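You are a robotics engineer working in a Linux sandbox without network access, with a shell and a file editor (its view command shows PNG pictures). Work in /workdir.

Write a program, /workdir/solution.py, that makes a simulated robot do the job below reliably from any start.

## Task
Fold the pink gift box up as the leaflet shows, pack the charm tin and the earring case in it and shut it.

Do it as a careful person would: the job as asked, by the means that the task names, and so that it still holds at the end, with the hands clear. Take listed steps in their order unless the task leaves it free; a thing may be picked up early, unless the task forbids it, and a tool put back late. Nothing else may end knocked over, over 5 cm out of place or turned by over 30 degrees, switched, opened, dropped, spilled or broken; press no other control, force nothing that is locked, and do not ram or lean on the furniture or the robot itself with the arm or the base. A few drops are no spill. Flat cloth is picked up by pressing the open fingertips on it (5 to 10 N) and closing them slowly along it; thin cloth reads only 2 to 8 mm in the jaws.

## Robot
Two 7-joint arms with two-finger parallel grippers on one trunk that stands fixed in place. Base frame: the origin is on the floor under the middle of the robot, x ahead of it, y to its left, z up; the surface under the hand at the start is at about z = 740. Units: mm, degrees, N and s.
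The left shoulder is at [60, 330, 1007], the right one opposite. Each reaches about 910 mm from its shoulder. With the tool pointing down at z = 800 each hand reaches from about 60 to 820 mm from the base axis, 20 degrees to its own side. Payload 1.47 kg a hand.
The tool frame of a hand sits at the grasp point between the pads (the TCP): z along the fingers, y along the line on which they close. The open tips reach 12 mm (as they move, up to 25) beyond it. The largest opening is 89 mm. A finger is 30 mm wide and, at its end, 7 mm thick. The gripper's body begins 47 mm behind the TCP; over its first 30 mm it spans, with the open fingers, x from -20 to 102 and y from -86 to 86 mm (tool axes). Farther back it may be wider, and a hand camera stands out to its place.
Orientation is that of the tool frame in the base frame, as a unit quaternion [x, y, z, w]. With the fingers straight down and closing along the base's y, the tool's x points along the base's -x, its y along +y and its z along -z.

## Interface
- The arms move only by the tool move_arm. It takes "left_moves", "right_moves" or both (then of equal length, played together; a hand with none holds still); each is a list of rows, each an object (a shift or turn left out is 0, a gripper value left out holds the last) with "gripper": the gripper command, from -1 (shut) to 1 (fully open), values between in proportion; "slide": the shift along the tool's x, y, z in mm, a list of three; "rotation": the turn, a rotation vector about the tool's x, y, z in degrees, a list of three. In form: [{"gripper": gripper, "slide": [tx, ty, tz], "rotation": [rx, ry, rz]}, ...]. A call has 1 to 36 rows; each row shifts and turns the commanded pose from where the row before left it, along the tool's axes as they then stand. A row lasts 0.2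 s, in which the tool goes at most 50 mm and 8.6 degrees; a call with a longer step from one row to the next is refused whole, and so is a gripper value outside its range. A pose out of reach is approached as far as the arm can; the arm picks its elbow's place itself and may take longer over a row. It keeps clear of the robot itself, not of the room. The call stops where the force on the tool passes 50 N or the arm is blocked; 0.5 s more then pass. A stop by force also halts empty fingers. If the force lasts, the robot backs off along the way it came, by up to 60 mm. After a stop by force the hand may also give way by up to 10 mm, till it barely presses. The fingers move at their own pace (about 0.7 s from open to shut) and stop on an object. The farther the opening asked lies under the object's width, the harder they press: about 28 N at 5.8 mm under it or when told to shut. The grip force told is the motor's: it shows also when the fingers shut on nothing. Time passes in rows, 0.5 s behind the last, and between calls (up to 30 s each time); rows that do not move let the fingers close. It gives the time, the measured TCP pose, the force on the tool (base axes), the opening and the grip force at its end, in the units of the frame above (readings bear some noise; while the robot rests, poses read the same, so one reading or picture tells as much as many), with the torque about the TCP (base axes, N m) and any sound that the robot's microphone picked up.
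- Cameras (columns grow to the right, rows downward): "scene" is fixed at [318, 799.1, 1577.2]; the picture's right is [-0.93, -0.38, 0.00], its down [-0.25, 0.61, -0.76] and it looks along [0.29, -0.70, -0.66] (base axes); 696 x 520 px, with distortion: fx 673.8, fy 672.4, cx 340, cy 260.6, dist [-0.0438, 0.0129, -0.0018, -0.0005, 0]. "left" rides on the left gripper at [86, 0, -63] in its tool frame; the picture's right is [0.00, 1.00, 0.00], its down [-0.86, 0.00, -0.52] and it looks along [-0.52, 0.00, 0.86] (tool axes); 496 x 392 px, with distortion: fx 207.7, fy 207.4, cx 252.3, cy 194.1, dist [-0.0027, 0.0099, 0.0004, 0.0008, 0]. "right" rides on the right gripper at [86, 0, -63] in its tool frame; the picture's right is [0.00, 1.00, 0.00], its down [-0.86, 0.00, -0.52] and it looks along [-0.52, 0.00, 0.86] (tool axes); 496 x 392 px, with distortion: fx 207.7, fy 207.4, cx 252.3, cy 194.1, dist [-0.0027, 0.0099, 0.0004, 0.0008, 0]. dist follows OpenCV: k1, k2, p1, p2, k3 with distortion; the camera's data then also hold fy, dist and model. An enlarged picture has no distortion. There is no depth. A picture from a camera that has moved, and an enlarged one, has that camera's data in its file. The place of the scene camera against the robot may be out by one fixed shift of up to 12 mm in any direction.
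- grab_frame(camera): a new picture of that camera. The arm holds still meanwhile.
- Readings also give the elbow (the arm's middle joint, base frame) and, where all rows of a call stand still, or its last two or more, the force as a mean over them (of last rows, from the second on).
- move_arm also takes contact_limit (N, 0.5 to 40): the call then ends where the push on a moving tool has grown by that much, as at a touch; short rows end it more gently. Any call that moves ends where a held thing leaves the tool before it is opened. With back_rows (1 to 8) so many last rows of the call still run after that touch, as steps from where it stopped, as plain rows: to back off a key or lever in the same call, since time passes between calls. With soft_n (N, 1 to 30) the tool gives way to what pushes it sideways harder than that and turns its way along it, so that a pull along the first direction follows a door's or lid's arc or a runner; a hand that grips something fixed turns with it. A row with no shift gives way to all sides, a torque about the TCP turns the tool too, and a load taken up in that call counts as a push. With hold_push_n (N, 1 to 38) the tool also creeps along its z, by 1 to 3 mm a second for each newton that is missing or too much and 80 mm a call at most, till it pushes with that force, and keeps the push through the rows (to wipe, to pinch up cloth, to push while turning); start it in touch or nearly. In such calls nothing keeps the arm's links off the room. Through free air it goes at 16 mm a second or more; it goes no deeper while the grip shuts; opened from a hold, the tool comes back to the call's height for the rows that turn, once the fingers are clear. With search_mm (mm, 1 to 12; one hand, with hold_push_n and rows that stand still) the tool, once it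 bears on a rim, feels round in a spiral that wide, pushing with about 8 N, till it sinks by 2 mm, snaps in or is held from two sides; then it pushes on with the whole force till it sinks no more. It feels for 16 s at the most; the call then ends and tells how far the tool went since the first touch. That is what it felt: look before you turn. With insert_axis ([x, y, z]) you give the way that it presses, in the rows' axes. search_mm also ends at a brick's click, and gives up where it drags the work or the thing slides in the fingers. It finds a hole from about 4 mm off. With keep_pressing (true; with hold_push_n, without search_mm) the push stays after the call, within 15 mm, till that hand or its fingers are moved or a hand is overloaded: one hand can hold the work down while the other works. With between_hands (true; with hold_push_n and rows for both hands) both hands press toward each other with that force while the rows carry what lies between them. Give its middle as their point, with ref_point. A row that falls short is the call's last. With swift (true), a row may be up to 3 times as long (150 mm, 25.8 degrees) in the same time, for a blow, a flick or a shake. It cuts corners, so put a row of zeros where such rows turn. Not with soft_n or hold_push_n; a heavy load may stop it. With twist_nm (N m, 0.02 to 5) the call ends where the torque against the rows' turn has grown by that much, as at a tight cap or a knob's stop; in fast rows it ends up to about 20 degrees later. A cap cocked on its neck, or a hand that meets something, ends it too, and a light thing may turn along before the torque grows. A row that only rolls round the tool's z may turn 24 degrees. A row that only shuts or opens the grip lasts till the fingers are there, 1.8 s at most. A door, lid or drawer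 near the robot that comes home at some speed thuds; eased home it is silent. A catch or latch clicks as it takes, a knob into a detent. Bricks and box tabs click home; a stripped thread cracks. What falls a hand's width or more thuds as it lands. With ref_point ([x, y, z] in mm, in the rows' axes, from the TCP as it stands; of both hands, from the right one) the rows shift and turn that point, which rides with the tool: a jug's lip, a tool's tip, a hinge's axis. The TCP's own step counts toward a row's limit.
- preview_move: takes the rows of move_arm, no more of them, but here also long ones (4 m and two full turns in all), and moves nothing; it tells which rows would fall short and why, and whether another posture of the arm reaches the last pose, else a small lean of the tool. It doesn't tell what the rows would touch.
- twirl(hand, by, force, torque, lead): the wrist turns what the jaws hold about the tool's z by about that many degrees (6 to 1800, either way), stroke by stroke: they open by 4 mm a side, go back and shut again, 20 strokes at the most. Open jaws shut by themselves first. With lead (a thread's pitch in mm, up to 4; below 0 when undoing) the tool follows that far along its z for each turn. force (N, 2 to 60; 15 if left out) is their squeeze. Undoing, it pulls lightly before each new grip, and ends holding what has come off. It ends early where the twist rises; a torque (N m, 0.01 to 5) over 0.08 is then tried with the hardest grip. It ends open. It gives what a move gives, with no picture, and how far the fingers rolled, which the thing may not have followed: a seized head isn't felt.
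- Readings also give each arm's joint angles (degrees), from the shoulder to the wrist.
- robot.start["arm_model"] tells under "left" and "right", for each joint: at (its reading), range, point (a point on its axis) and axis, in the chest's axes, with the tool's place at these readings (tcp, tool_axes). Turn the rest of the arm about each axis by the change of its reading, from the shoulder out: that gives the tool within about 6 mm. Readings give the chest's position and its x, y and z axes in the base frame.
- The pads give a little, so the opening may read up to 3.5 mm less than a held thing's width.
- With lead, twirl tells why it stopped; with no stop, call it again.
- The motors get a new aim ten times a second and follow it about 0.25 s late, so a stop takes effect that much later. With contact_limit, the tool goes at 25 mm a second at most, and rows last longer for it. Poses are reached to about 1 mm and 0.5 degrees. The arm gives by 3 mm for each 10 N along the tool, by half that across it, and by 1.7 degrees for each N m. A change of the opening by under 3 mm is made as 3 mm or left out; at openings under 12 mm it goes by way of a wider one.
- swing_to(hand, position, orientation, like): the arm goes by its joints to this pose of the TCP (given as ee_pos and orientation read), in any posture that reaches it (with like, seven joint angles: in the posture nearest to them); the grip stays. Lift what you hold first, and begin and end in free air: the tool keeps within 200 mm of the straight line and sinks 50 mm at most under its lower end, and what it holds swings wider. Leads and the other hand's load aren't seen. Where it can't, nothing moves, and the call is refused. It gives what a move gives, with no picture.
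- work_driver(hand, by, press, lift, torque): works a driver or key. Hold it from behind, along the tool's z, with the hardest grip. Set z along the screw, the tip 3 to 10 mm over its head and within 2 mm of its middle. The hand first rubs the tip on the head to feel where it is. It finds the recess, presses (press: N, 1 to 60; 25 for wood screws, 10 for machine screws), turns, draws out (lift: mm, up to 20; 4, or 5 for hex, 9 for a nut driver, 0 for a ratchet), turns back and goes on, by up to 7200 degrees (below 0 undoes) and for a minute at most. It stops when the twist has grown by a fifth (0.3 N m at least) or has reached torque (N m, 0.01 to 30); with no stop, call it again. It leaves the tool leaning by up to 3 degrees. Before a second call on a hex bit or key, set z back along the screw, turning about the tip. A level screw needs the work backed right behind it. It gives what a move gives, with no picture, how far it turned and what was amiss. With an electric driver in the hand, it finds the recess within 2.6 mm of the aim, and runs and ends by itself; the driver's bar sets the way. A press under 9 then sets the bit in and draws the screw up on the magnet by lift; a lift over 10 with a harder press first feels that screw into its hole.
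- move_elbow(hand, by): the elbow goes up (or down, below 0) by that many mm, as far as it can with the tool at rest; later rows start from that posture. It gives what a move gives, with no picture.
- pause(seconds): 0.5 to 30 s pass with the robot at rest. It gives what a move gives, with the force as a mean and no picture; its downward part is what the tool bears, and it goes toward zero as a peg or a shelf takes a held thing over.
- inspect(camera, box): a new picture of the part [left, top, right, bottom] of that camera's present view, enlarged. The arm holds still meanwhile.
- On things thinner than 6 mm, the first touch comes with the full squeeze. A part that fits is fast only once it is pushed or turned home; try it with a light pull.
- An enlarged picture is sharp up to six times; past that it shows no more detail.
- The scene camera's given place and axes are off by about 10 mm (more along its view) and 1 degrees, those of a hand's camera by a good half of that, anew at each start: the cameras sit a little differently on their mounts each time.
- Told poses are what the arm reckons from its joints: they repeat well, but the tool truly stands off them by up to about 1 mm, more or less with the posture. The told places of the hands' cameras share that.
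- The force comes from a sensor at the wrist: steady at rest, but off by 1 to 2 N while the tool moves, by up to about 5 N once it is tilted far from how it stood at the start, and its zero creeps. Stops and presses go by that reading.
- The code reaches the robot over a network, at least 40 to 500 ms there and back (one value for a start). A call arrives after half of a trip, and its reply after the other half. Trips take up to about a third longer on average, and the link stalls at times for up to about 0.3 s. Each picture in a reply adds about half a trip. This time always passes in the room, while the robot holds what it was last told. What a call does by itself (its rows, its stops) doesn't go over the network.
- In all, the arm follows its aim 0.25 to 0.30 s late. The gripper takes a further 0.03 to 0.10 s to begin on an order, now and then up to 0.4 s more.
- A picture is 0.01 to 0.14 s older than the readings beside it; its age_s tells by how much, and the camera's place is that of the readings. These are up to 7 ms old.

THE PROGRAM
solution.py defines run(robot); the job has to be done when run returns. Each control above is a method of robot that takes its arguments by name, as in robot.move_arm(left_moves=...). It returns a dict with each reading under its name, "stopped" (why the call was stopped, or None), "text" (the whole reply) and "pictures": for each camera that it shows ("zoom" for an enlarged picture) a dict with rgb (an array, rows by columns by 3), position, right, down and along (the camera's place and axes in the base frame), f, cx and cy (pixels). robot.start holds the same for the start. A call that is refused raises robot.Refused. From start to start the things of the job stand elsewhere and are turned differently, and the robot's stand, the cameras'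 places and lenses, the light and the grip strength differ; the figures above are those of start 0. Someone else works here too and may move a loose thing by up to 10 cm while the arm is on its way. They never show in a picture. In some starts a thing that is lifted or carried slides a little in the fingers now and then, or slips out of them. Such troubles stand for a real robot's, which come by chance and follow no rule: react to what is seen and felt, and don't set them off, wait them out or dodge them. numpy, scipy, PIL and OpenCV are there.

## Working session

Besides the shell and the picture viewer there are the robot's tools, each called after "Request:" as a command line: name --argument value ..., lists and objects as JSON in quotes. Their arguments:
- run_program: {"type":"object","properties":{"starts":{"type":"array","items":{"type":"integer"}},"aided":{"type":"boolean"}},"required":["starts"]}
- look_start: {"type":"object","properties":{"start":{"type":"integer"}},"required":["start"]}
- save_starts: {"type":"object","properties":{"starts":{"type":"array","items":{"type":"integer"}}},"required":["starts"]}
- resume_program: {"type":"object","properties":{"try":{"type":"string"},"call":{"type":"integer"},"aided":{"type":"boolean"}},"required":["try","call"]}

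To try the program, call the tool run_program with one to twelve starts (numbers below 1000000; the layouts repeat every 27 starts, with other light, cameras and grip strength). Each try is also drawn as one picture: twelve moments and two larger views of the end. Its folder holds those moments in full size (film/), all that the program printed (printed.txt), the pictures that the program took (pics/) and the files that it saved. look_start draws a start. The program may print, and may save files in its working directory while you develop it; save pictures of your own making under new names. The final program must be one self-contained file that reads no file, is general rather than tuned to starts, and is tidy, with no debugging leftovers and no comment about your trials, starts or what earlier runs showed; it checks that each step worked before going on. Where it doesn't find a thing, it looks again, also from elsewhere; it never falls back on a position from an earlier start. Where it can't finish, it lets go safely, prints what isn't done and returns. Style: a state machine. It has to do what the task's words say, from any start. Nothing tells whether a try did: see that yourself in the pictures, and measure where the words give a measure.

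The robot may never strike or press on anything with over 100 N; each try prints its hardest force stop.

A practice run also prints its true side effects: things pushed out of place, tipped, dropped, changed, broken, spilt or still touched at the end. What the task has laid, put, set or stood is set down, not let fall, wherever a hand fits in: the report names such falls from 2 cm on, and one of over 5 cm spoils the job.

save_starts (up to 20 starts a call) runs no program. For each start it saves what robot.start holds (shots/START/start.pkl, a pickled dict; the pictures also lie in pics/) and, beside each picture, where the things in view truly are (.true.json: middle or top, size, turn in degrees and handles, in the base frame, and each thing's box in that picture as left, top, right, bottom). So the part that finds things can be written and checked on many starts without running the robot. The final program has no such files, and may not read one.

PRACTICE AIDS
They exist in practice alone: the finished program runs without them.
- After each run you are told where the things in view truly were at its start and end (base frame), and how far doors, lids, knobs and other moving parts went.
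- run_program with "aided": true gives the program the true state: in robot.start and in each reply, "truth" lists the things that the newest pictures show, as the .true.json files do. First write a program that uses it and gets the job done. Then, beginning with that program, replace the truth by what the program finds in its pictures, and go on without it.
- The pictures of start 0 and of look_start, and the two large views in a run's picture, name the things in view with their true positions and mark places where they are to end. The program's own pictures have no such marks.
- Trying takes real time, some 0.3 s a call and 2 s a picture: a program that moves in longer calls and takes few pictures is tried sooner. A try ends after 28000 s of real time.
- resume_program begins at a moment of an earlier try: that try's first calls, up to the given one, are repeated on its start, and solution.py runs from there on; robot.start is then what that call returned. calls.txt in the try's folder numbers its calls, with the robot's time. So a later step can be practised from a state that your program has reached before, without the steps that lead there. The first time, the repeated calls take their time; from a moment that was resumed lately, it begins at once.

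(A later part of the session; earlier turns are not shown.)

```bash
cd /workdir && cat src/a_head.py src/b_arms.py src/c_box.py src/d_vision.py
```

```text
"""Fold the pink gift box, pack the charm tin and the earring case, and shut it.

The job is a state machine (class Job). Each state looks at the box with a hand camera, does one
step of the leaflet, and checks the result before it names the next state.

Box frame: origin under the middle of the base, +x to the right side wall, +y to the lid, z up.
Units are mm, degrees and N.
"""
import re
from collections import Counter, namedtuple
from itertools import product

import cv2
import numpy as np
from scipy.spatial.transform import Rotation

X, Y, Z = np.eye(3)
TABLE = 740.0
LEFT, RIGHT = 'left', 'right'
HANDS = (LEFT, RIGHT)
OTHER = {LEFT: RIGHT, RIGHT: LEFT}
SHOULDER = {LEFT: np.array([60.0, 330.0, 1007.0]), RIGHT: np.array([60.0, -330.0, 1007.0])}
OUTWARD = {LEFT: Y, RIGHT: -Y}


class Trouble(Exception):
    """A step did not go as it should."""


# ---------------------------------------------------------------------------------- geometry

def unit(v):
    return np.asarray(v, float) / np.linalg.norm(v)


def cos_sin(angle):
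    return np.array([np.cos(np.radians(angle)), np.sin(np.radians(angle))])


def turn_about(axis, angle):
    return Rotation.from_rotvec(unit(axis) * np.radians(angle)).as_matrix()


def turn_z(angle):
    c, s = cos_sin(angle)
    return np.array([[c, -s, 0], [s, c, 0], [0, 0, 1]])


def wrap(angle):
    return (angle + 180) % 360 - 180


def bearing(v):
    return np.degrees(np.arctan2(v[1], v[0]))


def level(v):
    return np.array([v[0], v[1], 0.0])


def downward(camera, lean=(0, 0)):
    """Tool axes: fingers down, camera toward `camera`, hand leaning by `lean` (degrees in x, y)."""
    x = unit(level(camera))
    axes = np.column_stack([x, np.cross(-Z, x), -Z])
    angle = np.hypot(lean[0], lean[1])
    return turn_about(np.cross(Z, level(lean)), angle) @ axes if angle else axes


# -------------------------------------------------------------------------------------- arms

SHUT, WIDE = 0.0, 88.7
WRIST_BEHIND_TCP, FULL_REACH = 247.0, 700.0
Pose = namedtuple('Pose', 'p axes opening', defaults=(None, None, None))
STILL = [Pose()]


def finger_reach(opening):
    """How far the fingertips stand beyond the TCP."""
    return np.interp(opening, [0, 20, 40, 60, 75, WIDE], [24.5, 25.2, 23.9, 20.8, 16.9, 12])


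def wrist_distance(hand, pose):
    return np.linalg.norm(pose.p - pose.axes[:, 2] * WRIST_BEHIND_TCP - SHOULDER[hand])


def elbow_up_joints(model, chest, pose):
    """Joint angles for a pose, with the elbow over the line from the shoulder to the wrist."""
    at, limits = np.radians(model['at']), np.radians(model['range'])
    points, axes = np.array(model['point']) + chest, np.array(model['axis'])

    def forward(q):
        turn, shift, joints = np.eye(3), np.zeros(3), []
        for point, axis, change in zip(points, axes, q - at):
            joints.append((turn @ point + shift, turn @ axis))
            own = Rotation.from_rotvec(axis * change).as_matrix()
            shift, turn = shift + turn @ (point - own @ point), turn @ own
        return turn @ (model['tcp'] + chest) + shift, turn @ np.array(model['tool_axes']).T, joints

    heading = np.radians(bearing(pose.p - points[0])) * axes[0][2]
    q = np.array([heading, 0.3, 0, 1.8, 0, 1.1, 0])
    for _ in range(100):
        p, tool, joints = forward(q)
        error = np.r_[(pose.p - p) / 300, Rotation.from_matrix(pose.axes @ tool.T).as_rotvec()]
        slope = np.array([np.r_[np.cross(axis, p - point) / 300, axis] for point, axis in joints]).T
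        slope[:, 2] = 0
        change = slope.T @ np.linalg.solve(slope @ slope.T + 1e-4 * np.eye(6), error)
        q = np.clip(q + change / max(1, np.abs(change).max() / 0.4), *limits.T)
    return np.degrees(q).tolist()


class Arms:
    """Moves the hands through poses in the base frame and keeps the newest readings."""

    def __init__(self, robot):
        self.robot = robot
        self.reading = robot.start
        self.aim = {hand: self.pose(hand) for hand in HANDS}
        self.clicks = 0

    def pose(self, hand):
        axes = Rotation.from_quat(self.reading[hand + '_orientation']).as_matrix()
        return Pose(np.array(self.reading[hand + '_ee_pos'], float), axes)

    def width(self, hand):
        return self.reading[hand + '_width']

    def grips(self, hand):
        return self.width(hand) > 1 and self.reading[hand + '_gripper_force'] > 5

    def force(self, hand):
        return np.array(self.reading.get(hand + '_mean force', self.reading[hand + '_ft_force']))

    def tip(self, hand):
        p, axes, _ = self.pose(hand)
        return p + axes[:, 2] * finger_reach(self.width(hand))

    def settle(self, hand):
        """Take the measured pose for the commanded one; the hand must bear no load."""
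        self.aim[hand] = self.pose(hand)

    def _call(self, control, **arguments):
        self.reading = getattr(self.robot, control)(**arguments)
        for heard in re.findall(r'heard:.*', self.reading['text']):
            self.clicks += heard.count('click')
        return self.reading

    def _interpolate(self, paths, step, turn_step):
        """Each hand's poses row by row, with no row longer than `step` and `turn_step`."""
        rows = {hand: [self.aim[hand]] for hand in paths}
        for i in range(max(map(len, paths.values()))):
            legs, count = {}, 1
            for hand, path in paths.items():
                start, goal = rows[hand][-1], path[min(i, len(path) - 1)]
                shift = np.zeros(3) if goal.p is None else goal.p - start.p
                end_axes = start.axes if goal.axes is None else goal.axes
                turn = Rotation.from_matrix(start.axes.T @ end_axes).as_rotvec()
                legs[hand] = start, shift, turn, goal.opening
                count = max(count, np.linalg.norm(shift) / step, np.degrees(np.linalg.norm(turn)) / turn_step)
            for hand, (start, shift, turn, opening) in legs.items():
                for part in np.linspace(0, 1, int(np.ceil(count)) + 1)[1:]:
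                    axes = start.axes @ Rotation.from_rotvec(turn * part).as_matrix()
                    rows[hand].append(Pose(start.p + shift * part, axes, opening))
        return rows

    @staticmethod
    def _row(start, end):
        row = {'slide': (start.axes.T @ (end.p - start.p)).tolist(),
               'rotation': Rotation.from_matrix(start.axes.T @ end.axes).as_rotvec(degrees=True).tolist()}
        if end.opening is not None:
            row['gripper'] = float(np.clip(2 * end.opening / WIDE - 1, -1, 1))
        return row

    def move_both(self, paths, step=40, turn=8, touch=None, push=None, carrying=False):
        """Follow the paths, keeping up a `push` if given. False if a `touch`, or the loss of a load, ended them."""
        rows = self._interpolate(paths, step, turn)
        options = {'contact_limit': touch} if touch else {'hold_push_n': push} if push else {}
        while (count := min(36, len(next(iter(rows.values()))) - 1)) > 0:
            moves = {hand + '_moves': [self._row(*poses[i:i + 2]) for i in range(count)]
                     for hand, poses in rows.items()}
            reply = self._call('move_arm', **moves, **options)
            stop, short = reply['stopped'], 'out of reach' in reply['text']
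            if not stop and not short:
                rows = {hand: poses[count:] for hand, poses in rows.items()}
                self.aim.update({hand: Pose(*poses[0][:2]) for hand, poses in rows.items()})
                continue
            idle = {hand: [aim] for hand, aim in self.aim.items() if hand not in rows}
            for hand in HANDS if stop else rows:
                self.settle(hand)
            if short:
                raise Trouble('a pose is out of reach')
            if 'left the tool' in stop and not carrying:
                done = re.search(r'row (\d+)', stop)
                done = int(done.group(1)) if done else count
                rest = {hand: poses[done:] for hand, poses in rows.items()}
                return self.move_both({**idle, **rest}, step, turn, touch, push)
            if 'left the tool' in stop or (touch and 'passed its limit' not in stop):
                return False
            raise Trouble('the arm was stopped: ' + stop)
        return True

    def move(self, hand, path, **options):
        return self.move_both({hand: path}, **options)

    def shift(self, hand, by, **options):
        return self.move(hand, [Pose(self.aim[hand].p + by)] + STILL * 2, **options)

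    def grip(self, hand, opening):
        return self.move(hand, [Pose(opening=opening)] * 3)

    def travel(self, hand, goal, height, down=False):
        """Go up, across with the fingertips at least `height` over the table, and down if asked."""
        def lifted(pose):
            tip = pose.p + pose.axes[:, 2] * finger_reach(SHUT)
            p = pose.p + Z * max(0, TABLE + height - tip[2])
            too_far = wrist_distance(hand, Pose(p, pose.axes)) - max(FULL_REACH, wrist_distance(hand, pose))
            return p + unit(level(SHOULDER[hand] - p)) * max(0, too_far)

        def roll(pose):
            return wrap(bearing(pose.axes[:, 0]) - bearing(pose.p - SHOULDER[hand]))

        start = self.aim[hand]
        path = [Pose(lifted(start))]
        turn = roll(goal) - roll(start)
        if abs(turn) > 120:
            path.append(Pose((lifted(start) + lifted(goal)) / 2, turn_z(turn / 2) @ start.axes))
        path.append(goal._replace(p=lifted(goal)))
        self.move(hand, path + ([goal] if down else []) + STILL)

    def swing(self, hand, goal, like=None):
        """Go by the joints to a pose in free air, in the elbow-up posture unless `like` gives another."""
        start = self.robot.start
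        like = like or elbow_up_joints(start['arm_model'][hand], np.array(start['chest position']), goal)
        reply = self._call('swing_to', hand=hand, position=goal.p.tolist(), like=like,
                           orientation=Rotation.from_matrix(goal.axes).as_quat().tolist())
        self.settle(hand)
        if reply['stopped']:
            raise Trouble('the arm was stopped: ' + reply['stopped'])


# ----------------------------------------------------------------------------------- the box

CARD = 2.7
HALF_WIDTH, HALF_DEPTH, WALL = 81.45, 66.5, 51.15
EAR_HINGE, WALL_TOP, INNER_WALL, LID, FLAP = 63.15, 6.75, 49.6, 122.95, 43.5
WING_HINGE, WING_MIDDLE, TAB = 77.05, 194.0, 45.0
SIDE = {RIGHT: 1, LEFT: -1}
Panel = namedtuple('Panel', 'parent hinge outward outline')


def _panels():
    """The panels of the flat blank, each after the one that it is hinged to."""
    def both_halves(*corners):
        return np.array(corners + tuple((-x, y) for x, y in corners[::-1]), float)

    front, back = -HALF_DEPTH - WALL, HALF_DEPTH + WALL
    inner, flap = front - WALL_TOP, back + LID
    panels = {
        'base': Panel(None, X, X, both_halves((80.1, -HALF_DEPTH), (80.1, HALF_DEPTH))),
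        'front wall': Panel('base', -Y * HALF_DEPTH, -Y, both_halves((82.8, front - 1), (82.8, -HALF_DEPTH))),
        'wall top': Panel('front wall', Y * front, -Y, both_halves((79, inner), (79, front))),
        'inner wall': Panel('wall top', Y * inner, -Y, both_halves(
            (27, -174), (29, -177), (61, -177), (63, -174), (75.5, -174), (79, inner))),
        'back wall': Panel('base', Y * HALF_DEPTH, Y, both_halves((HALF_WIDTH, HALF_DEPTH), (HALF_WIDTH, back))),
        'lid': Panel('back wall', Y * back, Y, both_halves((75.7, back), (75.7, flap))),
        'flap': Panel('lid', Y * flap, Y, both_halves((72.5, flap), (61, flap + FLAP)))}
    side = np.array([(HALF_WIDTH, -64), (132.7, -64), (132.7, 64), (HALF_WIDTH, 64)])
    ears = {end: np.array([(84.7, EAR_HINGE), (131, EAR_HINGE), (131, tip - 19.5), (121, tip), (84.7, tip)]) * (1, y)
            for end, y, tip in (('front', -1, 123.5), ('back', 1, 121.8))}
    wing = np.array([(WING_HINGE, 123.5), (85, 125.5), (94, 131), (103.5, 141.5), (109.5, 151), (120.2, 171.3),
                     (120.2, 217.5), (WING_HINGE, 234.5)])
    for name, x in SIDE.items():
        panels[name + ' side'] = Panel('base', X * x * HALF_WIDTH, X * x, side * (x, 1))
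        panels[name + ' wing'] = Panel('lid', X * x * WING_HINGE, X * x, wing * (x, 1))
        for end, y in (('front', -1), ('back', 1)):
            panels[f'{name} {end} ear'] = Panel(name + ' side', Y * y * EAR_HINGE, Y * y, ears[end] * (x, 1))
    return panels


PANELS = _panels()


class Box:
    """Where the box stands and how far each of its panels is folded."""

    def __init__(self, x, y, yaw, folds=None):
        self.x, self.y, self.yaw = x, y, yaw
        self.folds = dict(folds or dict.fromkeys(PANELS, 0.0))
        self.origin, self.axes = np.array([x, y, TABLE]), turn_z(yaw)

    def moved(self, dx=0, dy=0, turn=0):
        return Box(self.x + dx, self.y + dy, wrap(self.yaw + turn), self.folds)

    def folded(self, folds):
        return Box(self.x, self.y, self.yaw, {**self.folds, **folds})

    def is_near(self, other, shift, turn):
        return np.linalg.norm(self.origin - other.origin) < shift and abs(wrap(self.yaw - other.yaw)) < turn

    def lid_rise(self):
        """The angle at which the lid's end stands over the back wall's hinge."""
        wall = self.folds['back wall']
        return bearing(WALL * cos_sin(wall) + LID * cos_sin(wall + self.folds['lid']))

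    def place(self, points):
        return self.origin + np.asarray(points, float) @ self.axes.T

    def local(self, points):
        return (np.asarray(points, float) - self.origin) @ self.axes

    def pose(self, tip, axes, opening=SHUT):
        """The tool's pose with its fingertips at `tip`; both are given in the box frame."""
        axes = self.axes @ axes
        return Pose(self.place(tip) - axes[:, 2] * finger_reach(opening), axes, opening)

    def frames(self):
        """For each panel, the turn and shift that take points of the flat blank to their places."""
        frames = {None: (self.axes, self.origin)}
        for name, panel in PANELS.items():
            turn, shift = frames[panel.parent]
            own = turn_about((panel.outward[1], -panel.outward[0], 0), self.folds[name])
            hinge = panel.hinge + Z * CARD / 2
            frames[name] = turn @ own, shift + turn @ (hinge - own @ hinge)
        del frames[None]
        return frames

    def faces(self, eye):
        """For each panel, the corners of the face that is turned toward `eye`, flat and in place."""
        faces = {}
        for name, (turn, shift) in self.frames().items():
            outline = PANELS[name].outline
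            inner_face = (eye - shift) @ turn[:, 2] > CARD / 2
            flat = np.column_stack([outline, np.full(len(outline), CARD * inner_face)])
            faces[name] = flat, flat @ turn.T + shift
        return faces


# ------------------------------------------------------------------------------------ vision

MAP_CORNER, MAP_SIZE, MAP_STEP = np.array([0.0, -760.0]), (380, 290), 4.0
FAR_LIMIT = 1010.0
PINK, DARK = 0.09, 0.18
< truncated lines 342-356 >
... >= low) & (seen[:, 1] <= high)], axis=0) if len(seen) else 255
        self.colour = rgb / np.float32(white)
        red, green, blue = np.moveaxis(self.colour, -1, 0)
        self.pink = red - green
        self.lit = (self.colour.max(axis=-1) > 0.3).astype(np.float32)
        is_pink = (self.pink > PINK * np.maximum(red, 0.6) * 1.5) & (blue < red) & (blue > 0.75 * green)
        self.evidence = np.where(is_pink, 1, -self.lit).astype(np.float32)

    def remount(self, mount):
        """Correct the told camera by a turn (degrees) and a shift in its own axes."""
        told = np.column_stack([self.picture[axis] for axis in ('right', 'down', 'along')])
        self.axes = told @ Rotation.from_rotvec(np.radians(mount[:3])).as_matrix()
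        self.eye = self.picture['position'] + told @ mount[3:]

    def project(self, points):
        """Pixels of points in the base frame; those far out of view land outside the picture."""
        local = (points - self.eye) @ self.axes
        x, y = (np.clip(local[..., i] / np.maximum(local[..., 2], 1), -1.9, 1.9) for i in (0, 1))
        k1, k2, p1, p2, k3 = self.picture.get('dist', (0,) * 5)
        r2 = x * x + y * y
        gain = np.maximum(1 + r2 * (k1 + r2 * (k2 + r2 * k3)), 0.8)
        u = x * gain + 2 * p1 * x * y + p2 * (r2 + 2 * x * x)
        v = y * gain + 2 * p2 * x * y + p1 * (r2 + 2 * y * y)
        f = self.picture['f']
        return np.stack([self.picture['cx'] + f * u, self.picture['cy'] + self.picture.get('fy', f) * v], -1)

    def rays(self, pixels):
        f = self.picture['f']
        lens = np.array([[f, 0, self.picture['cx']], [0, self.picture.get('fy', f), self.picture['cy']], [0, 0, 1]])
        ideal = cv2.undistortPoints(pixels.astype(float), lens, np.array(self.picture.get('dist', (0.0,) * 5)))
        return cv2.convertPointsToHomogeneous(ideal)[:, 0] @ self.axes.T

    @staticmethod
    def sample(image, pixels):
        return cv2.remap(image, pixels.astype(np.float32), None, cv2.INTER_LINEAR)

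    def silhouette(self, polygons):
        mask = np.zeros(self.shape, np.uint8)
        for corners in polygons:
            cv2.fillPoly(mask, [np.round(self.project(corners) * 16).astype(np.int32)], 1, shift=4)
        return mask

    def agreement(self, box):
        """Pink pixels less other pixels within the box's silhouette."""
        mask = self.silhouette(placed for _, placed in box.faces(self.eye).values())
        return self.evidence[mask > 0].sum()


def map_points(height):
    """The points of a grid over the table; rows run along x and columns along y."""
    columns, rows = np.meshgrid(np.arange(MAP_SIZE[0]), np.arange(MAP_SIZE[1]))
    return np.stack([MAP_CORNER[0] + rows * MAP_STEP, MAP_CORNER[1] + columns * MAP_STEP,
                     np.full(rows.shape, TABLE + height)], -1)


def locate(views, box, turns):
    """Shift the box, and turn it by one of `turns`, to where it covers the most pink."""
    grid = map_points(CARD)
    seen = np.clip(sum(view.sample(view.evidence, view.project(grid)) for view in views), -1, 1)
    seen[grid[..., 0] > FAR_LIMIT] = 0
    half, eye, best = 76, views[0].eye, (-np.inf, box)
    seen = np.pad(seen, half)
    for turn in turns:
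        shadow = np.zeros((2 * half + 1,) * 2, np.float32)
        for _, placed in box.moved(turn=turn).faces(eye).values():
            cast = eye + (placed - eye) * ((TABLE + CARD - eye[2]) / (placed[:, 2:] - eye[2]))
            cells = (cast - box.origin)[:, 1::-1] / MAP_STEP + half
            cv2.fillPoly(shadow, [np.round(cells * 16).astype(np.int32)], 1, shift=4)
        _, score, _, (column, row) = cv2.minMaxLoc(cv2.matchTemplate(seen, shadow, cv2.TM_CCORR))
        if score / shadow.sum() > best[0]:
            x, y, _ = grid[row, column]
            best = score / shadow.sum(), box.moved(x - box.x, y - box.y, turn)
    return best[1]


Edges = namedtuple('Edges', 'panel flat pixel normal found')


def find_edges(view, box, reach):
    """Points on the box's silhouette, and where pink ends within `reach` pixels of each."""
    faces = box.faces(view.eye)
    panel, flat, pixel, normal = [], [], [], []
    for index, (corners, placed) in enumerate(faces.values()):
        outline = view.project(placed)
        sense = np.sign(cv2.contourArea(outline.astype(np.float32), oriented=True))
        for i in range(len(corners)):
            along = outline[i] - outline[i - 1]
            count = int((np.linalg.norm(along) - 3) / 4)
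            for part in (np.arange(count) + 1) / (count + 1):
                panel.append(index)
                flat.append(corners[i - 1] + (corners[i] - corners[i - 1]) * part)
                pixel.append(placed[i - 1] + (placed[i] - placed[i - 1]) * part)
                normal.append(sense * unit([along[1], -along[0]]))
    panel, flat, normal = np.array(panel, int), np.reshape(flat, (-1, 3)), np.reshape(normal, (-1, 2))
    pixel = view.project(np.reshape(pixel, (-1, 3)))
    if not len(pixel):
        return Edges(panel, flat, pixel, normal, panel > 0)

    def across(image, offsets, start=pixel):
        return view.sample(image, start[:, None] + normal[:, None] * np.reshape(offsets, (1, -1, 1)))

    covered = view.silhouette(placed for _, placed in faces.values())
    free = ~across(covered, [2.5, 4, 6]).any(axis=1) & across(covered, [-1.5, -3]).all(axis=1)
    steps = np.arange(-reach, reach + 0.1, 0.5)
    inside, outside = across(view.pink, steps - 2), across(view.pink, steps + 2)
    drop = np.where((outside < 0.45 * inside) & (across(view.lit, steps + 4) > 0.9), inside - outside, 0)
    best = (drop * (1 - 0.3 * np.abs(steps) / reach)).argmax(axis=1)
    edge = pixel + normal * steps[best][:, None]
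    near = np.arange(-2.75, 2.8, 0.5)
    for _ in range(2):
        slope = np.maximum(across(view.pink, near - 0.5, edge) - across(view.pink, near + 0.5, edge), 0) ** 2
        edge = edge + normal * (slope @ near / (slope.sum(axis=1) + 1e-9))[:, None]
    found = drop.max(axis=1) > PINK
    keep = free & (found | (across(view.lit, [-3, 4]).min(axis=1) > 0.9))
    return Edges(panel[keep], flat[keep], edge[keep], normal[keep], found[keep])


def edge_errors(view, frames, edges):
    turns, shifts = (np.array(part)[edges.panel] for part in zip(*frames.values()))
    placed = np.einsum('nij,nj->ni', turns.reshape(-1, 3, 3), edges.flat) + shifts.reshape(-1, 3)
    return ((view.project(placed) - edges.pixel) * edges.normal).sum(axis=1)


def fit(views, box, free=(), mounts=None, reaches=(10, 5, 3, 2)):
    """Fit the box's place, the folds named in `free` and any camera `mounts` to the edges seen.

    Gives the box and the share of its visible silhouette that lies on an edge."""
    cameras = sorted({view.camera for view in views}) if mounts is not None else []
    spread = np.array([30.0] * 3 + [8.0] * len(free) + [0.7, 0.7, 0.7, 5, 5, 10] * len(cameras))
    values = np.concatenate([np.zeros(3 + len(free))] + [mounts[camera] for camera in cameras])

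    def apply(values):
        for camera, mount in zip(cameras, values[3 + len(free):].reshape(-1, 6)):
            mounts[camera] = mount.copy()
        for view in views if cameras else ():
            view.remount(mounts[view.camera])
        return box.moved(*values[:3]).folded({n: box.folds[n] + v for n, v in zip(free, values[3:])})

    def errors(values):
        frames = apply(values).frames()
        return np.concatenate([edge_errors(view, frames, seen) for view, seen in zip(views, edges)])

    for reach in reaches:
        edges = [find_edges(view, apply(values), reach) for view in views]
        found = np.concatenate([seen.found for seen in edges])
        for _ in range(3):
            error = errors(values)
            slope = np.array([errors(values + nudge) - error for nudge in np.eye(len(values)) * 0.01]).T / 0.01
            weighted = slope.T * found / (1 + (error / (0.25 * reach)) ** 2) ** 2
            values = values - np.linalg.solve(weighted @ slope + np.diag(spread ** -2),
                                              weighted @ error + values / spread ** 2)
    on_edge = found & (np.abs(errors(values)) < 1.5)
    return apply(values), on_edge.sum() / max(len(on_edge), 40)


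def read_folds(view, box, names):
    """The box with the named folds as suits the picture; where several angles do, those expected."""
    def merit(folds):
        return view.agreement(box.folded(folds)) - 1.5 * sum(abs(folds[n] - box.folds[n]) for n in folds)

    for name in (name for name in PANELS if name in names):
        chain = [n for n in (PANELS[name].parent, name) if n in names]
        step = 5 * len(chain)
        angles = product(*(np.arange((box.folds[n] + 2) % step - 2, 121, step) for n in chain))
        box = box.folded(max((dict(zip(chain, pair)) for pair in angles), key=merit))
    return box


def table_edge(views):
    """The x of the table's near edge, where its even colour first changes toward the robot."""
    xs, ys = np.meshgrid(np.arange(500, 240, -2.0), np.arange(-400, 400, 4.0), indexing='ij')
    changes = []
    for view in views:
        pixels = view.project(np.stack([xs, ys, xs * 0 + TABLE], -1))
        colour = view.sample(view.colour, pixels)
        plain = (view.sample(view.evidence, pixels) < -0.99) & (np.ptp(colour, axis=-1) < 0.25)
        change = np.abs(np.log((colour[4:] + 0.02) / (colour[:-4] + 0.02))).max(axis=-1)
        changes.append(np.ma.masked_array(change, ~(plain[4:] & plain[:-4])))
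    changes = np.ma.concatenate(changes, axis=1)
    change = np.ma.median(changes, axis=1).filled(0) * (changes.count(axis=1) > 25)
    first = np.argmax(change > max(0.4 * change.max(), 0.04))
    if change[first] <= 0.04:
        raise Trouble("the table's edge is not to be seen")
    return xs[first + np.argmax(change[first:first + 5]) + 2, 0]


def purple(red, green, blue):
    return (blue - green > 0.17 * blue + 0.03) & (red > green) & (blue > np.maximum(red, DARK))


def gold(red, green, blue):
    least = np.interp(green, [0, 0.8, 1.1], [0.02, 0.22, 0.1])  # glare pales it
    return (green - blue > least) & (red > np.maximum(green, DARK))


def teal(red, green, blue):
    return (green - red > 0.25 * green + 0.02) & (blue > np.maximum(red, DARK))


ITEM_HEIGHT, FLAT = 17.0, 12.0
Item = namedtuple('Item', 'name length width faces')  # faces: a colour, and how far down the sides it shows
TIN = Item('charm tin', 50, 50, ((purple, 7), (gold, 3)))
CASE = Item('earring case', 70, 46, ((teal, 12),))
Sighting = namedtuple('Sighting', 'p heading misfit')  # misfit: under FLAT if flat, FLAT if not, inf if a guess


def patches(view, has_colour, height):
    """The outlines of a colour's patches over the table, if they are `height` over it."""
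    colours = np.moveaxis(cv2.resize(view.colour, None, fx=2, fy=2), -1, 0)
    mask = cv2.morphologyEx(has_colour(*colours).astype(np.uint8), cv2.MORPH_CLOSE, np.ones((5, 5)))
    for contour in cv2.findContours(mask, cv2.RETR_EXTERNAL, cv2.CHAIN_APPROX_SIMPLE)[0]:
        rays = view.rays(contour / 2 - 0.25)
        if cv2.contourArea(contour) > 240 and rays[:, 2].max() < -0.2:
            outline = (view.eye + rays * (TABLE + height - view.eye[2]) / rays[:, 2:])[:, :2]
            if (np.abs(outline.mean(axis=0) - (550, 0)) < (300, 620)).all():
                yield cv2.convexHull(np.float32(outline).copy())


def find_top(view, item, floor=0):
    """The middle of the item's foot and the heading of its length, if a coloured face lies on top."""
    best = None
    for has_colour, depth in item.faces:
        for hull in patches(view, has_colour, floor + ITEM_HEIGHT):
            parallax = (view.eye[:2] - hull.mean(axis=0)) * depth / (view.eye[2] - TABLE - ITEM_HEIGHT + depth)
            area, face = cv2.intersectConvexConvex(hull, np.float32(hull - parallax))
            if area <= 0:
                continue
            (x, y), size, heading = cv2.minAreaRect(face)
            misfit = abs(max(size) - item.length) + abs(min(size) - item.width)
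            if misfit < (best.misfit if best else FLAT):
                best = Sighting(np.array([x, y, TABLE + floor]), heading + 90 * (size[1] > size[0]), misfit)
    return best


def find_overturned(view, item, near):
    """The case's underside is a white rectangle, brighter than its shadow along both halves of each side."""
    grid = np.dstack([*np.meshgrid(np.arange(-130, 131), np.arange(-130, 131)), np.zeros((261, 261))])
    in_range = np.abs(grid).max(axis=-1) < min(90, (view.eye[2] - TABLE) / 4)
    whiteness, best = np.log(cv2.GaussianBlur(view.colour.min(axis=-1), (3, 3), 0) + 0.02), (0.2, None)
    for heading in range(0, 180, 2):
        points = near + grid @ turn_z(heading).T
        pixels, steps = view.project(points + Z * ITEM_HEIGHT), []
        for axis, size, half in ((1, item.length, item.width // 2 - 4), (0, item.width, item.length // 2 - 4)):
            mean = cv2.blur(view.sample(whiteness, pixels), (1, half) if axis else (half, 1))
            for side in (1, -1):
                step = np.roll(mean, side * (size // 2 - 4), axis) - np.roll(mean, side * (size // 2 + 1), axis)
                steps += [np.roll(step, end * (half // 2), 1 - axis) for end in (1, -1)]
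        is_plain = cv2.blur(view.sample(view.evidence, pixels), (item.length - 12, item.width - 12)) < -0.95
        score = is_plain * in_range / np.mean(1 / np.maximum(steps, 0.001), axis=0)
        if score.max() > best[0]:
            best = score.max(), Sighting(points.reshape(-1, 3)[score.argmax()], heading, 0)
    return best[1]


def find_upended(view, item, near):
    """An item that leans or stands on edge: the middle of what shows of its colours."""
    hulls = [hull for has_colour, _ in item.faces for hull in patches(view, has_colour, 42)
             if np.linalg.norm(hull.mean(axis=0) - near[:2]) < 130]
    if not hulls:
        return None
    (x, y), size, heading = cv2.minAreaRect(np.concatenate(hulls))
    return Sighting(np.array([x, y, near[2]]), heading + 90 * (size[1] > size[0]), FLAT)


def find_item(view, item, near):
    """An item in whatever way it lies; `near` is a point on the floor where it may be."""
    return (find_top(view, item, near[2] - TABLE) or (item is CASE and find_overturned(view, item, near))
            or find_upended(view, item, near))


def find_in_hand(view, item, tool):
    """How far a held item's middle has slid along the tool's x, from where its two ends are seen."""
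    has_colour, depth = item.faces[0]
    xs, ys = np.meshgrid(np.arange(-80, 70, 0.5), (-3, 0, 3))
    points = tool.p + np.stack([xs, ys, 0 * xs], -1) @ tool.axes.T
    covered = xs[0, has_colour(*np.moveaxis(view.sample(view.colour, view.project(points)), -1, 0)).all(axis=0)]
    if len(covered) < 20:
        return 0
    x, _, z = (view.eye - tool.p) @ tool.axes
    far, near = (covered[[0, -1]] - x) / z
    drop = (item.length + near * depth) / (far - near)
    return x - far * drop + item.length / 2 if 2 < drop + z < 26 else 0
```

```bash
cd /workdir && cat src/e_bench.py src/g_carry.py
```

```text
# ------------------------------------------------------------------------- looking and holding

CAMERA_IN_TOOL = np.array([86.0, 0.0, -63.0])
EASY_REACH = 620.0
TIP_HALF_WIDTH, TIP_THICKNESS, TIP_ROUNDING = 16.0, 6.25, 4.0
OVER_WALLS, OVER_LID = 90.0, 235.0
REST = {hand: Pose(np.array([430.0, 0.0, 1040.0]) + OUTWARD[hand] * 380, downward(X), SHUT) for hand in HANDS}


def camera_pose(hand, eye, camera=X, lean=18):
    """The pose that has the hand's camera at `eye`; it leans and stays back as far as its reach needs."""
    back = unit(level(SHOULDER[hand] - eye))
    for more in range(0, 200, 3):
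        axes = downward(camera, -X * lean + back * min(more, 21))
        pose = Pose(eye + back * 3 * max(more - 21, 0) - axes @ CAMERA_IN_TOOL, axes, SHUT)
        if wrist_distance(hand, pose) < EASY_REACH:
            break
    return pose


def on_surface(point, axes):
    """The pose of shut fingers whose lowest corner touches a level surface at `point`."""
    up = np.abs(axes[2])
    sag = up @ [TIP_HALF_WIDTH - TIP_ROUNDING, TIP_THICKNESS, -TIP_ROUNDING] + TIP_ROUNDING
    return Pose(point + Z * sag - axes[:, 2] * finger_reach(SHUT), axes, SHUT)


def pressing(hand, point):
    """The shift that adds about 1 N to a downward press. The arm also gives away from its shoulder."""
    return 0.3 * unit(level(SHOULDER[hand] - point)) - 0.7 * Z


class Bench:
    """What is known of the things on the table, and the ways to look at them and hold them."""

    def __init__(self, robot):
        self.robot = robot
        self.arms = Arms(robot)
        self.mounts = {camera: np.zeros(6) for camera in HANDS}
        self.box = None
        self.locked = {}
        self.held = None
        self.headroom = OVER_WALLS

    def view(self, camera):
        return View(camera, self.robot.grab_frame(camera=camera)['pictures'][camera], self.mounts[camera])

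    def go(self, hand, pose):
        """Go over everything that stands on the table, and then down to the pose."""
        if self.held and self.held[0] == hand:
            self.held = None
        if np.linalg.norm(self.arms.aim[hand].p - pose.p) > 1 or not np.allclose(self.arms.aim[hand].axes, pose.axes):
            self.arms.travel(hand, pose, self.headroom, down=True)

    def rest(self, hand):
        """Bring a hand out of the way. It goes by its joints, which also unwinds the elbow."""
        arms = self.arms
        if self.held and self.held[0] == hand:
            self.held = None
        if np.linalg.norm(arms.aim[hand].p - REST[hand].p) > 5:
            arms.travel(hand, arms.aim[hand], self.headroom + 60)
            try:
                arms.swing(hand, REST[hand])
            except self.robot.Refused:
                self.go(hand, REST[hand])

    def withdraw(self, hand):
        """Let go of any card, and draw the fingers out along their length."""
        arms = self.arms
        if arms.tip(hand)[2] < TABLE + self.headroom:
            if arms.grips(hand):
                arms.grip(hand, max(60, arms.width(hand) + 10))
            arms.shift(hand, arms.aim[hand].axes[:, 2] * -70, step=15)

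    def beside(self, hand, y=30):
        """The pose from which a hand sees the box without being in the other's way."""
        return camera_pose(hand, self.box.place((0, y, 300)) + X * 50 + OUTWARD[hand] * 125)

    def loose_folds(self):
        return [name for name, angle in self.box.folds.items() if abs(angle) > 3 and name not in self.locked]

    def look(self, hand, y=30, read=()):
        """Find the box anew from beside it, and with it the folds named in `read`."""
        def match(box):
            box = read_folds(view, fit([view], box)[0], read)
            return fit([view], box, sorted({*self.loose_folds(), *read}))

        def guesses():
            yield self.box
            rough = locate([view], self.box, np.arange(-45, 46, 5))
            yield rough
            for shift in (X, Y, -X, -Y):
                yield self.box.moved(*shift[:2] * 15)
            for distance in (15, -15, 30, -30, 45, -45, 60, -60):
                yield rough.moved(*rough.axes[:2, 1] * distance)

        self.go(hand, self.beside(hand, y))
        view, best, best_share = self.view(hand), None, 0.6
        for box, share in map(match, guesses()):
            if share > best_share + 0.03:
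                best, best_share = box, share
            if best_share > 0.8:
                break
        if not best:
            raise Trouble('the box is not to be seen as it should be')
        self.box = best
        return view

    def find_box(self, read):
        """Look for a box that may have moved far: from either side, and from ahead and behind."""
        for y, hand in product((30, 110, -30), HANDS):
            try:
                return self.look(hand, y, read)
            except Trouble:
                self.rest(hand)
        raise Trouble('the box is not to be found')

    def press(self, poses, force):
        """Come down on the poses, one for each hand, and press there with `force`."""
        arms = self.arms
        for hand, pose in poses.items():
            self.go(hand, pose._replace(p=pose.p + Z * 65))
        if not arms.move_both({hand: [Pose(pose.p + Z * 5)] + STILL * 2 for hand, pose in poses.items()}, touch=6):
            raise Trouble('a hand met something on its way down')
        unloaded = {hand: arms.force(hand)[2] for hand in poses}
        aims, missing = {hand: pose.p for hand, pose in poses.items()}, dict.fromkeys(poses, force * 0.65)
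        for _ in range(5):
            aims = {hand: aim + pressing(hand, aim) * missing[hand] for hand, aim in aims.items()}
            arms.move_both({hand: [Pose(aim)] + STILL * 2 for hand, aim in aims.items()}, step=3)
            missing = {hand: force - arms.force(hand)[2] + unloaded[hand] for hand in poses}
            if max(missing.values()) < 0.12 * force:
                return
        raise Trouble('nothing bears the hand where the card should be')

    def hold(self, hand, point, camera, lean, force=25, y=30):
        """Hold the box down at a point with one hand and look at it with the other."""
        if self.held != (hand, point):
            self.go(OTHER[hand], self.beside(OTHER[hand], y))
            self.press({hand: on_surface(self.box.place(point), self.box.axes @ downward(camera, lean))}, force)
            pressed = self.box.place(point)
            self.look(OTHER[hand], y)
            if np.linalg.norm(self.box.place(point) - pressed) > 12:
                raise Trouble('the box has been moved')
            self.held = hand, point

    def hold_flat(self, hand, y=0):
        """Hold the middle strip of the blank from the hand's own side."""
        side = SIDE[hand]
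        self.hold(hand, (side * 35, y, CARD), X * side, (side * 15, 0), y=max(y - 40, 30))


# ---------------------------------------------------------------------------------- carrying

GRIP_HEIGHT, FINGER_ROOM = 4.0, 66.0


class Carrier(Folder):
    """Finding, taking and setting down the tin and the case."""

    def __init__(self, robot):
        super().__init__(robot)
        self.seen = {}
        self.in_hand = dict.fromkeys(HANDS)

    def note_items(self, views):
        """Keep the newest clear sighting of each item."""
        for view, item in product(views, (TIN, CASE)):
            seen = find_top(view, item)
            if seen and seen.misfit < 10:
                self.seen[item] = seen

    def floor_at(self, point):
        base = np.abs(self.box.local(point)[:2]) < (HALF_WIDTH, HALF_DEPTH)
        return CARD if base.all() else 0

    def on_floor(self, point):
        return level(point) + Z * (TABLE + self.floor_at(point))

    def way_from_walls(self, point):
        """The level way to a point from the nearest part of the tray or its lid; zero within them."""
        local = self.box.local(point)
        return self.box.axes @ level(local - np.clip(local, (-84, -69, 0), (84, 240, 0)))

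    def is_by_wall(self, point):
        return self.locked and 0 < np.linalg.norm(self.way_from_walls(point)) < FINGER_ROOM

    def look_down(self, item, spot):
        hand = LEFT if spot[1] > self.box.y else RIGHT
        self.rest(OTHER[hand])
        self.go(hand, camera_pose(hand, level(spot) + (40, 0, TABLE + 340)))
        return find_item(self.view(hand), item, self.on_floor(spot))

    def search(self, item):
        """Look for an item from over its last place, and then from over all parts of the table."""
        spots = [np.array([x, y, TABLE]) for x in (500, 600, 700) for y in (-360, -180, 0, 180, 360)]
        if item in self.seen:
            last = self.seen[item].p
            spots = [last] + sorted(spots, key=lambda spot: np.linalg.norm(spot - last))
        for spot in spots:
            seen = self.look_down(item, spot)
            if seen and seen.misfit > 8 and np.linalg.norm(seen.p - spot) > 20:
                seen = self.look_down(item, seen.p)
            if seen and seen.misfit == FLAT:  # it may only be glare that hides a part of its top
                aside = self.look_down(item, seen.p + Y * np.copysign(80, seen.p[1] - self.box.y))
                seen = aside if aside and aside.misfit < FLAT else seen
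            if seen:
                self.seen[item] = seen._replace(p=self.on_floor(seen.p))
                return
        raise Trouble(f'the {item.name} is not to be seen')

    @staticmethod
    def grasp(hand, item, seen, camera):
        """The pose that takes an item across its width; the hand leans back as far as its reach needs."""
        camera = unit(level(camera))
        if item.length > item.width:
            length = turn_z(seen.heading) @ X
            camera = length if length @ camera > 0 else -length
        for lean in range(0, 26, 5):
            height = GRIP_HEIGHT + finger_reach(item.width) + lean / 10
            pose = Pose(seen.p + Z * height, downward(camera, -camera * lean), item.width + 22)
            if wrist_distance(hand, pose) < FULL_REACH:
                break
        return pose

    def take(self, hand, item):
        """Take an item with upright fingers; one that lies too far for that is first brought nearer."""
        self.pick_up(hand, item)
        if self.arms.aim[hand].axes[2, 2] > -0.999:
            way = np.linspace(self.seen[item].p, SHOULDER[hand] + X * 600)
            self.move_over(hand, next(p for p in way if np.linalg.norm(level(p - SHOULDER[hand])) < FULL_REACH - 30))
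            self.pick_up(hand, item)

    def move_over(self, hand, point):
        """Carry the held item low over the table to a point, and set it down there."""
        self.carry_to(hand, self.arms.aim[hand].p, 14)
        self.carry_to(hand, point, 14)
        self.set_down(hand)

    def stroke(self, hand, item, start, by, lean=0):
        """Stroke an item with the fingertips: that slides it, and lays it flat if it leans or stands on edge."""
        arms, (x, y, _) = self.arms, np.abs(by @ self.box.axes)
        top = on_surface(start + Z * ITEM_HEIGHT, self.box.axes @ downward(X if x > y else OUTWARD[hand], (0, lean)))
        self.go(hand, top._replace(p=top.p + Z * 65))
        arms.move(hand, [Pose(top.p - Z * 4)], step=5, touch=2)
        arms.move(hand, [Pose(arms.aim[hand].p + by)], step=2, push=6)
        arms.shift(hand, Z * 60, step=15)
        arms.settle(hand)
        self.seen[item] = self.seen[item]._replace(p=self.seen[item].p + by, misfit=np.inf)

    def stroke_clear(self, hand, item):
        """Stroke an item away from a wall, till the fingers have room; elsewhere, across its length."""
        seen = self.seen[item]
        if self.is_by_wall(seen.p):
            gap = self.way_from_walls(seen.p)
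            wall, away = seen.p - gap, unit(gap)
            self.stroke(hand, item, wall + away * max(20, gap @ away), away * (FINGER_ROOM + 12) - gap)
        else:
            away = turn_z(seen.heading) @ Y
            self.stroke(hand, item, seen.p, away * np.copysign(35, away @ (seen.p - self.box.origin)))
        self.search(item)

    def hover_over(self, hand, item):
        """Bring the open hand over an item that lies flat and free, and see it from there."""
        for attempt in range(8):
            self.rest(OTHER[hand])
            expected = self.seen[item]
            if self.is_by_wall(expected.p) or expected.misfit == FLAT:
                self.stroke_clear(hand, item)
                continue
            grasp = self.grasp(hand, item, expected, expected.p - SHOULDER[hand])
            self.go(hand, grasp._replace(p=grasp.p + Z * 55))
            seen = find_item(self.view(hand), item, expected.p)
            if seen and seen.misfit < FLAT:
                self.seen[item] = seen
                if np.linalg.norm(seen.p - expected.p) < 12:
                    return
            elif attempt:
                return  # the hand shades it, but it has just been seen to lie flat
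            else:
                self.search(item)
        raise Trouble(f'the {item.name} does not lie free to be taken')

    def pick_up(self, hand, item):
        arms = self.arms
        self.hover_over(hand, item)
        grasp = self.grasp(hand, item, self.seen[item], arms.aim[hand].axes[:, 0])
        arms.move(hand, [grasp._replace(p=grasp.p + Z * 30)] + STILL)
        if not arms.move(hand, [grasp], touch=6):
            raise Trouble(f'a finger came down on the {item.name}')
        arms.grip(hand, SHUT)
        self.in_hand[hand] = item
        self.check_grip(hand)

    def check_grip(self, hand):
        item = self.in_hand[hand]
        if abs(self.arms.width(hand) - item.width + 1) > 5:
            raise Trouble(f'the {item.name} is not in the fingers')

    def carry(self, hand, path, **options):
        self.arms.move(hand, path + STILL, carrying=True, **options)
        self.check_grip(hand)

    def carry_to(self, hand, point, height, axes=None):
        """Bring the held item over a point, with its foot `height` over the table."""
        lift = GRIP_HEIGHT + finger_reach(self.in_hand[hand].width)
        self.carry(hand, [Pose(level(point) + Z * (TABLE + height + lift), axes)], step=25, turn=6)

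    def offset_in_hand(self, hand):
        tool = self.arms.pose(hand)
        return tool.axes[:, 0] * find_in_hand(self.view(hand), self.in_hand[hand], tool)

    def lower(self, hand):
        """Lower the held item until something bears it. False if that isn't the table or the base."""
        arms, over = self.arms, self.arms.aim[hand].p
        lowest = self.on_floor(over) + Z * (finger_reach(self.in_hand[hand].width) + 0.5)
        if over[2] < lowest[2] + 14 or arms.move(hand, [Pose(lowest + Z * 14)], touch=4, carrying=True):
            arms.move(hand, [Pose(lowest)], step=2, touch=3, carrying=True)
        return arms.pose(hand).p[2] - lowest[2] < 19

    def release(self, hand):
        arms, item = self.arms, self.in_hand[hand]
        arms.grip(hand, max(item.width, arms.width(hand)) + 10)
        self.forget_load(hand)
        arms.move(hand, [Pose(arms.aim[hand].p + Z * 70), Pose(opening=item.width + 22)] + STILL, step=20)

    def forget_load(self, hand):
        """Note that the hand's item now lies about where the hand is."""
        p, axes, _ = self.arms.pose(hand)
        self.seen[self.in_hand[hand]] = Sighting(self.on_floor(p), bearing(axes[:, 0]), np.inf)
        self.in_hand[hand] = None

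    def set_down(self, hand):
        borne = self.lower(hand)
        self.check_grip(hand)
        if not borne:
            raise Trouble(f'the {self.in_hand[hand].name} came down on something')
        self.release(hand)

    def let_go(self):
        """Set down what is still held, leave the box alone, and bring both hands to rest."""
        self.held = None
        for hand in HANDS:
            if self.in_hand[hand] and self.arms.grips(hand):
                self.lower(hand)
                self.release(hand)
            elif self.in_hand[hand]:
                self.forget_load(hand)
        for hand in sorted(HANDS, key=lambda hand: self.arms.force(hand)[2]):
            self.withdraw(hand)
        for hand in HANDS:
            self.rest(hand)
```

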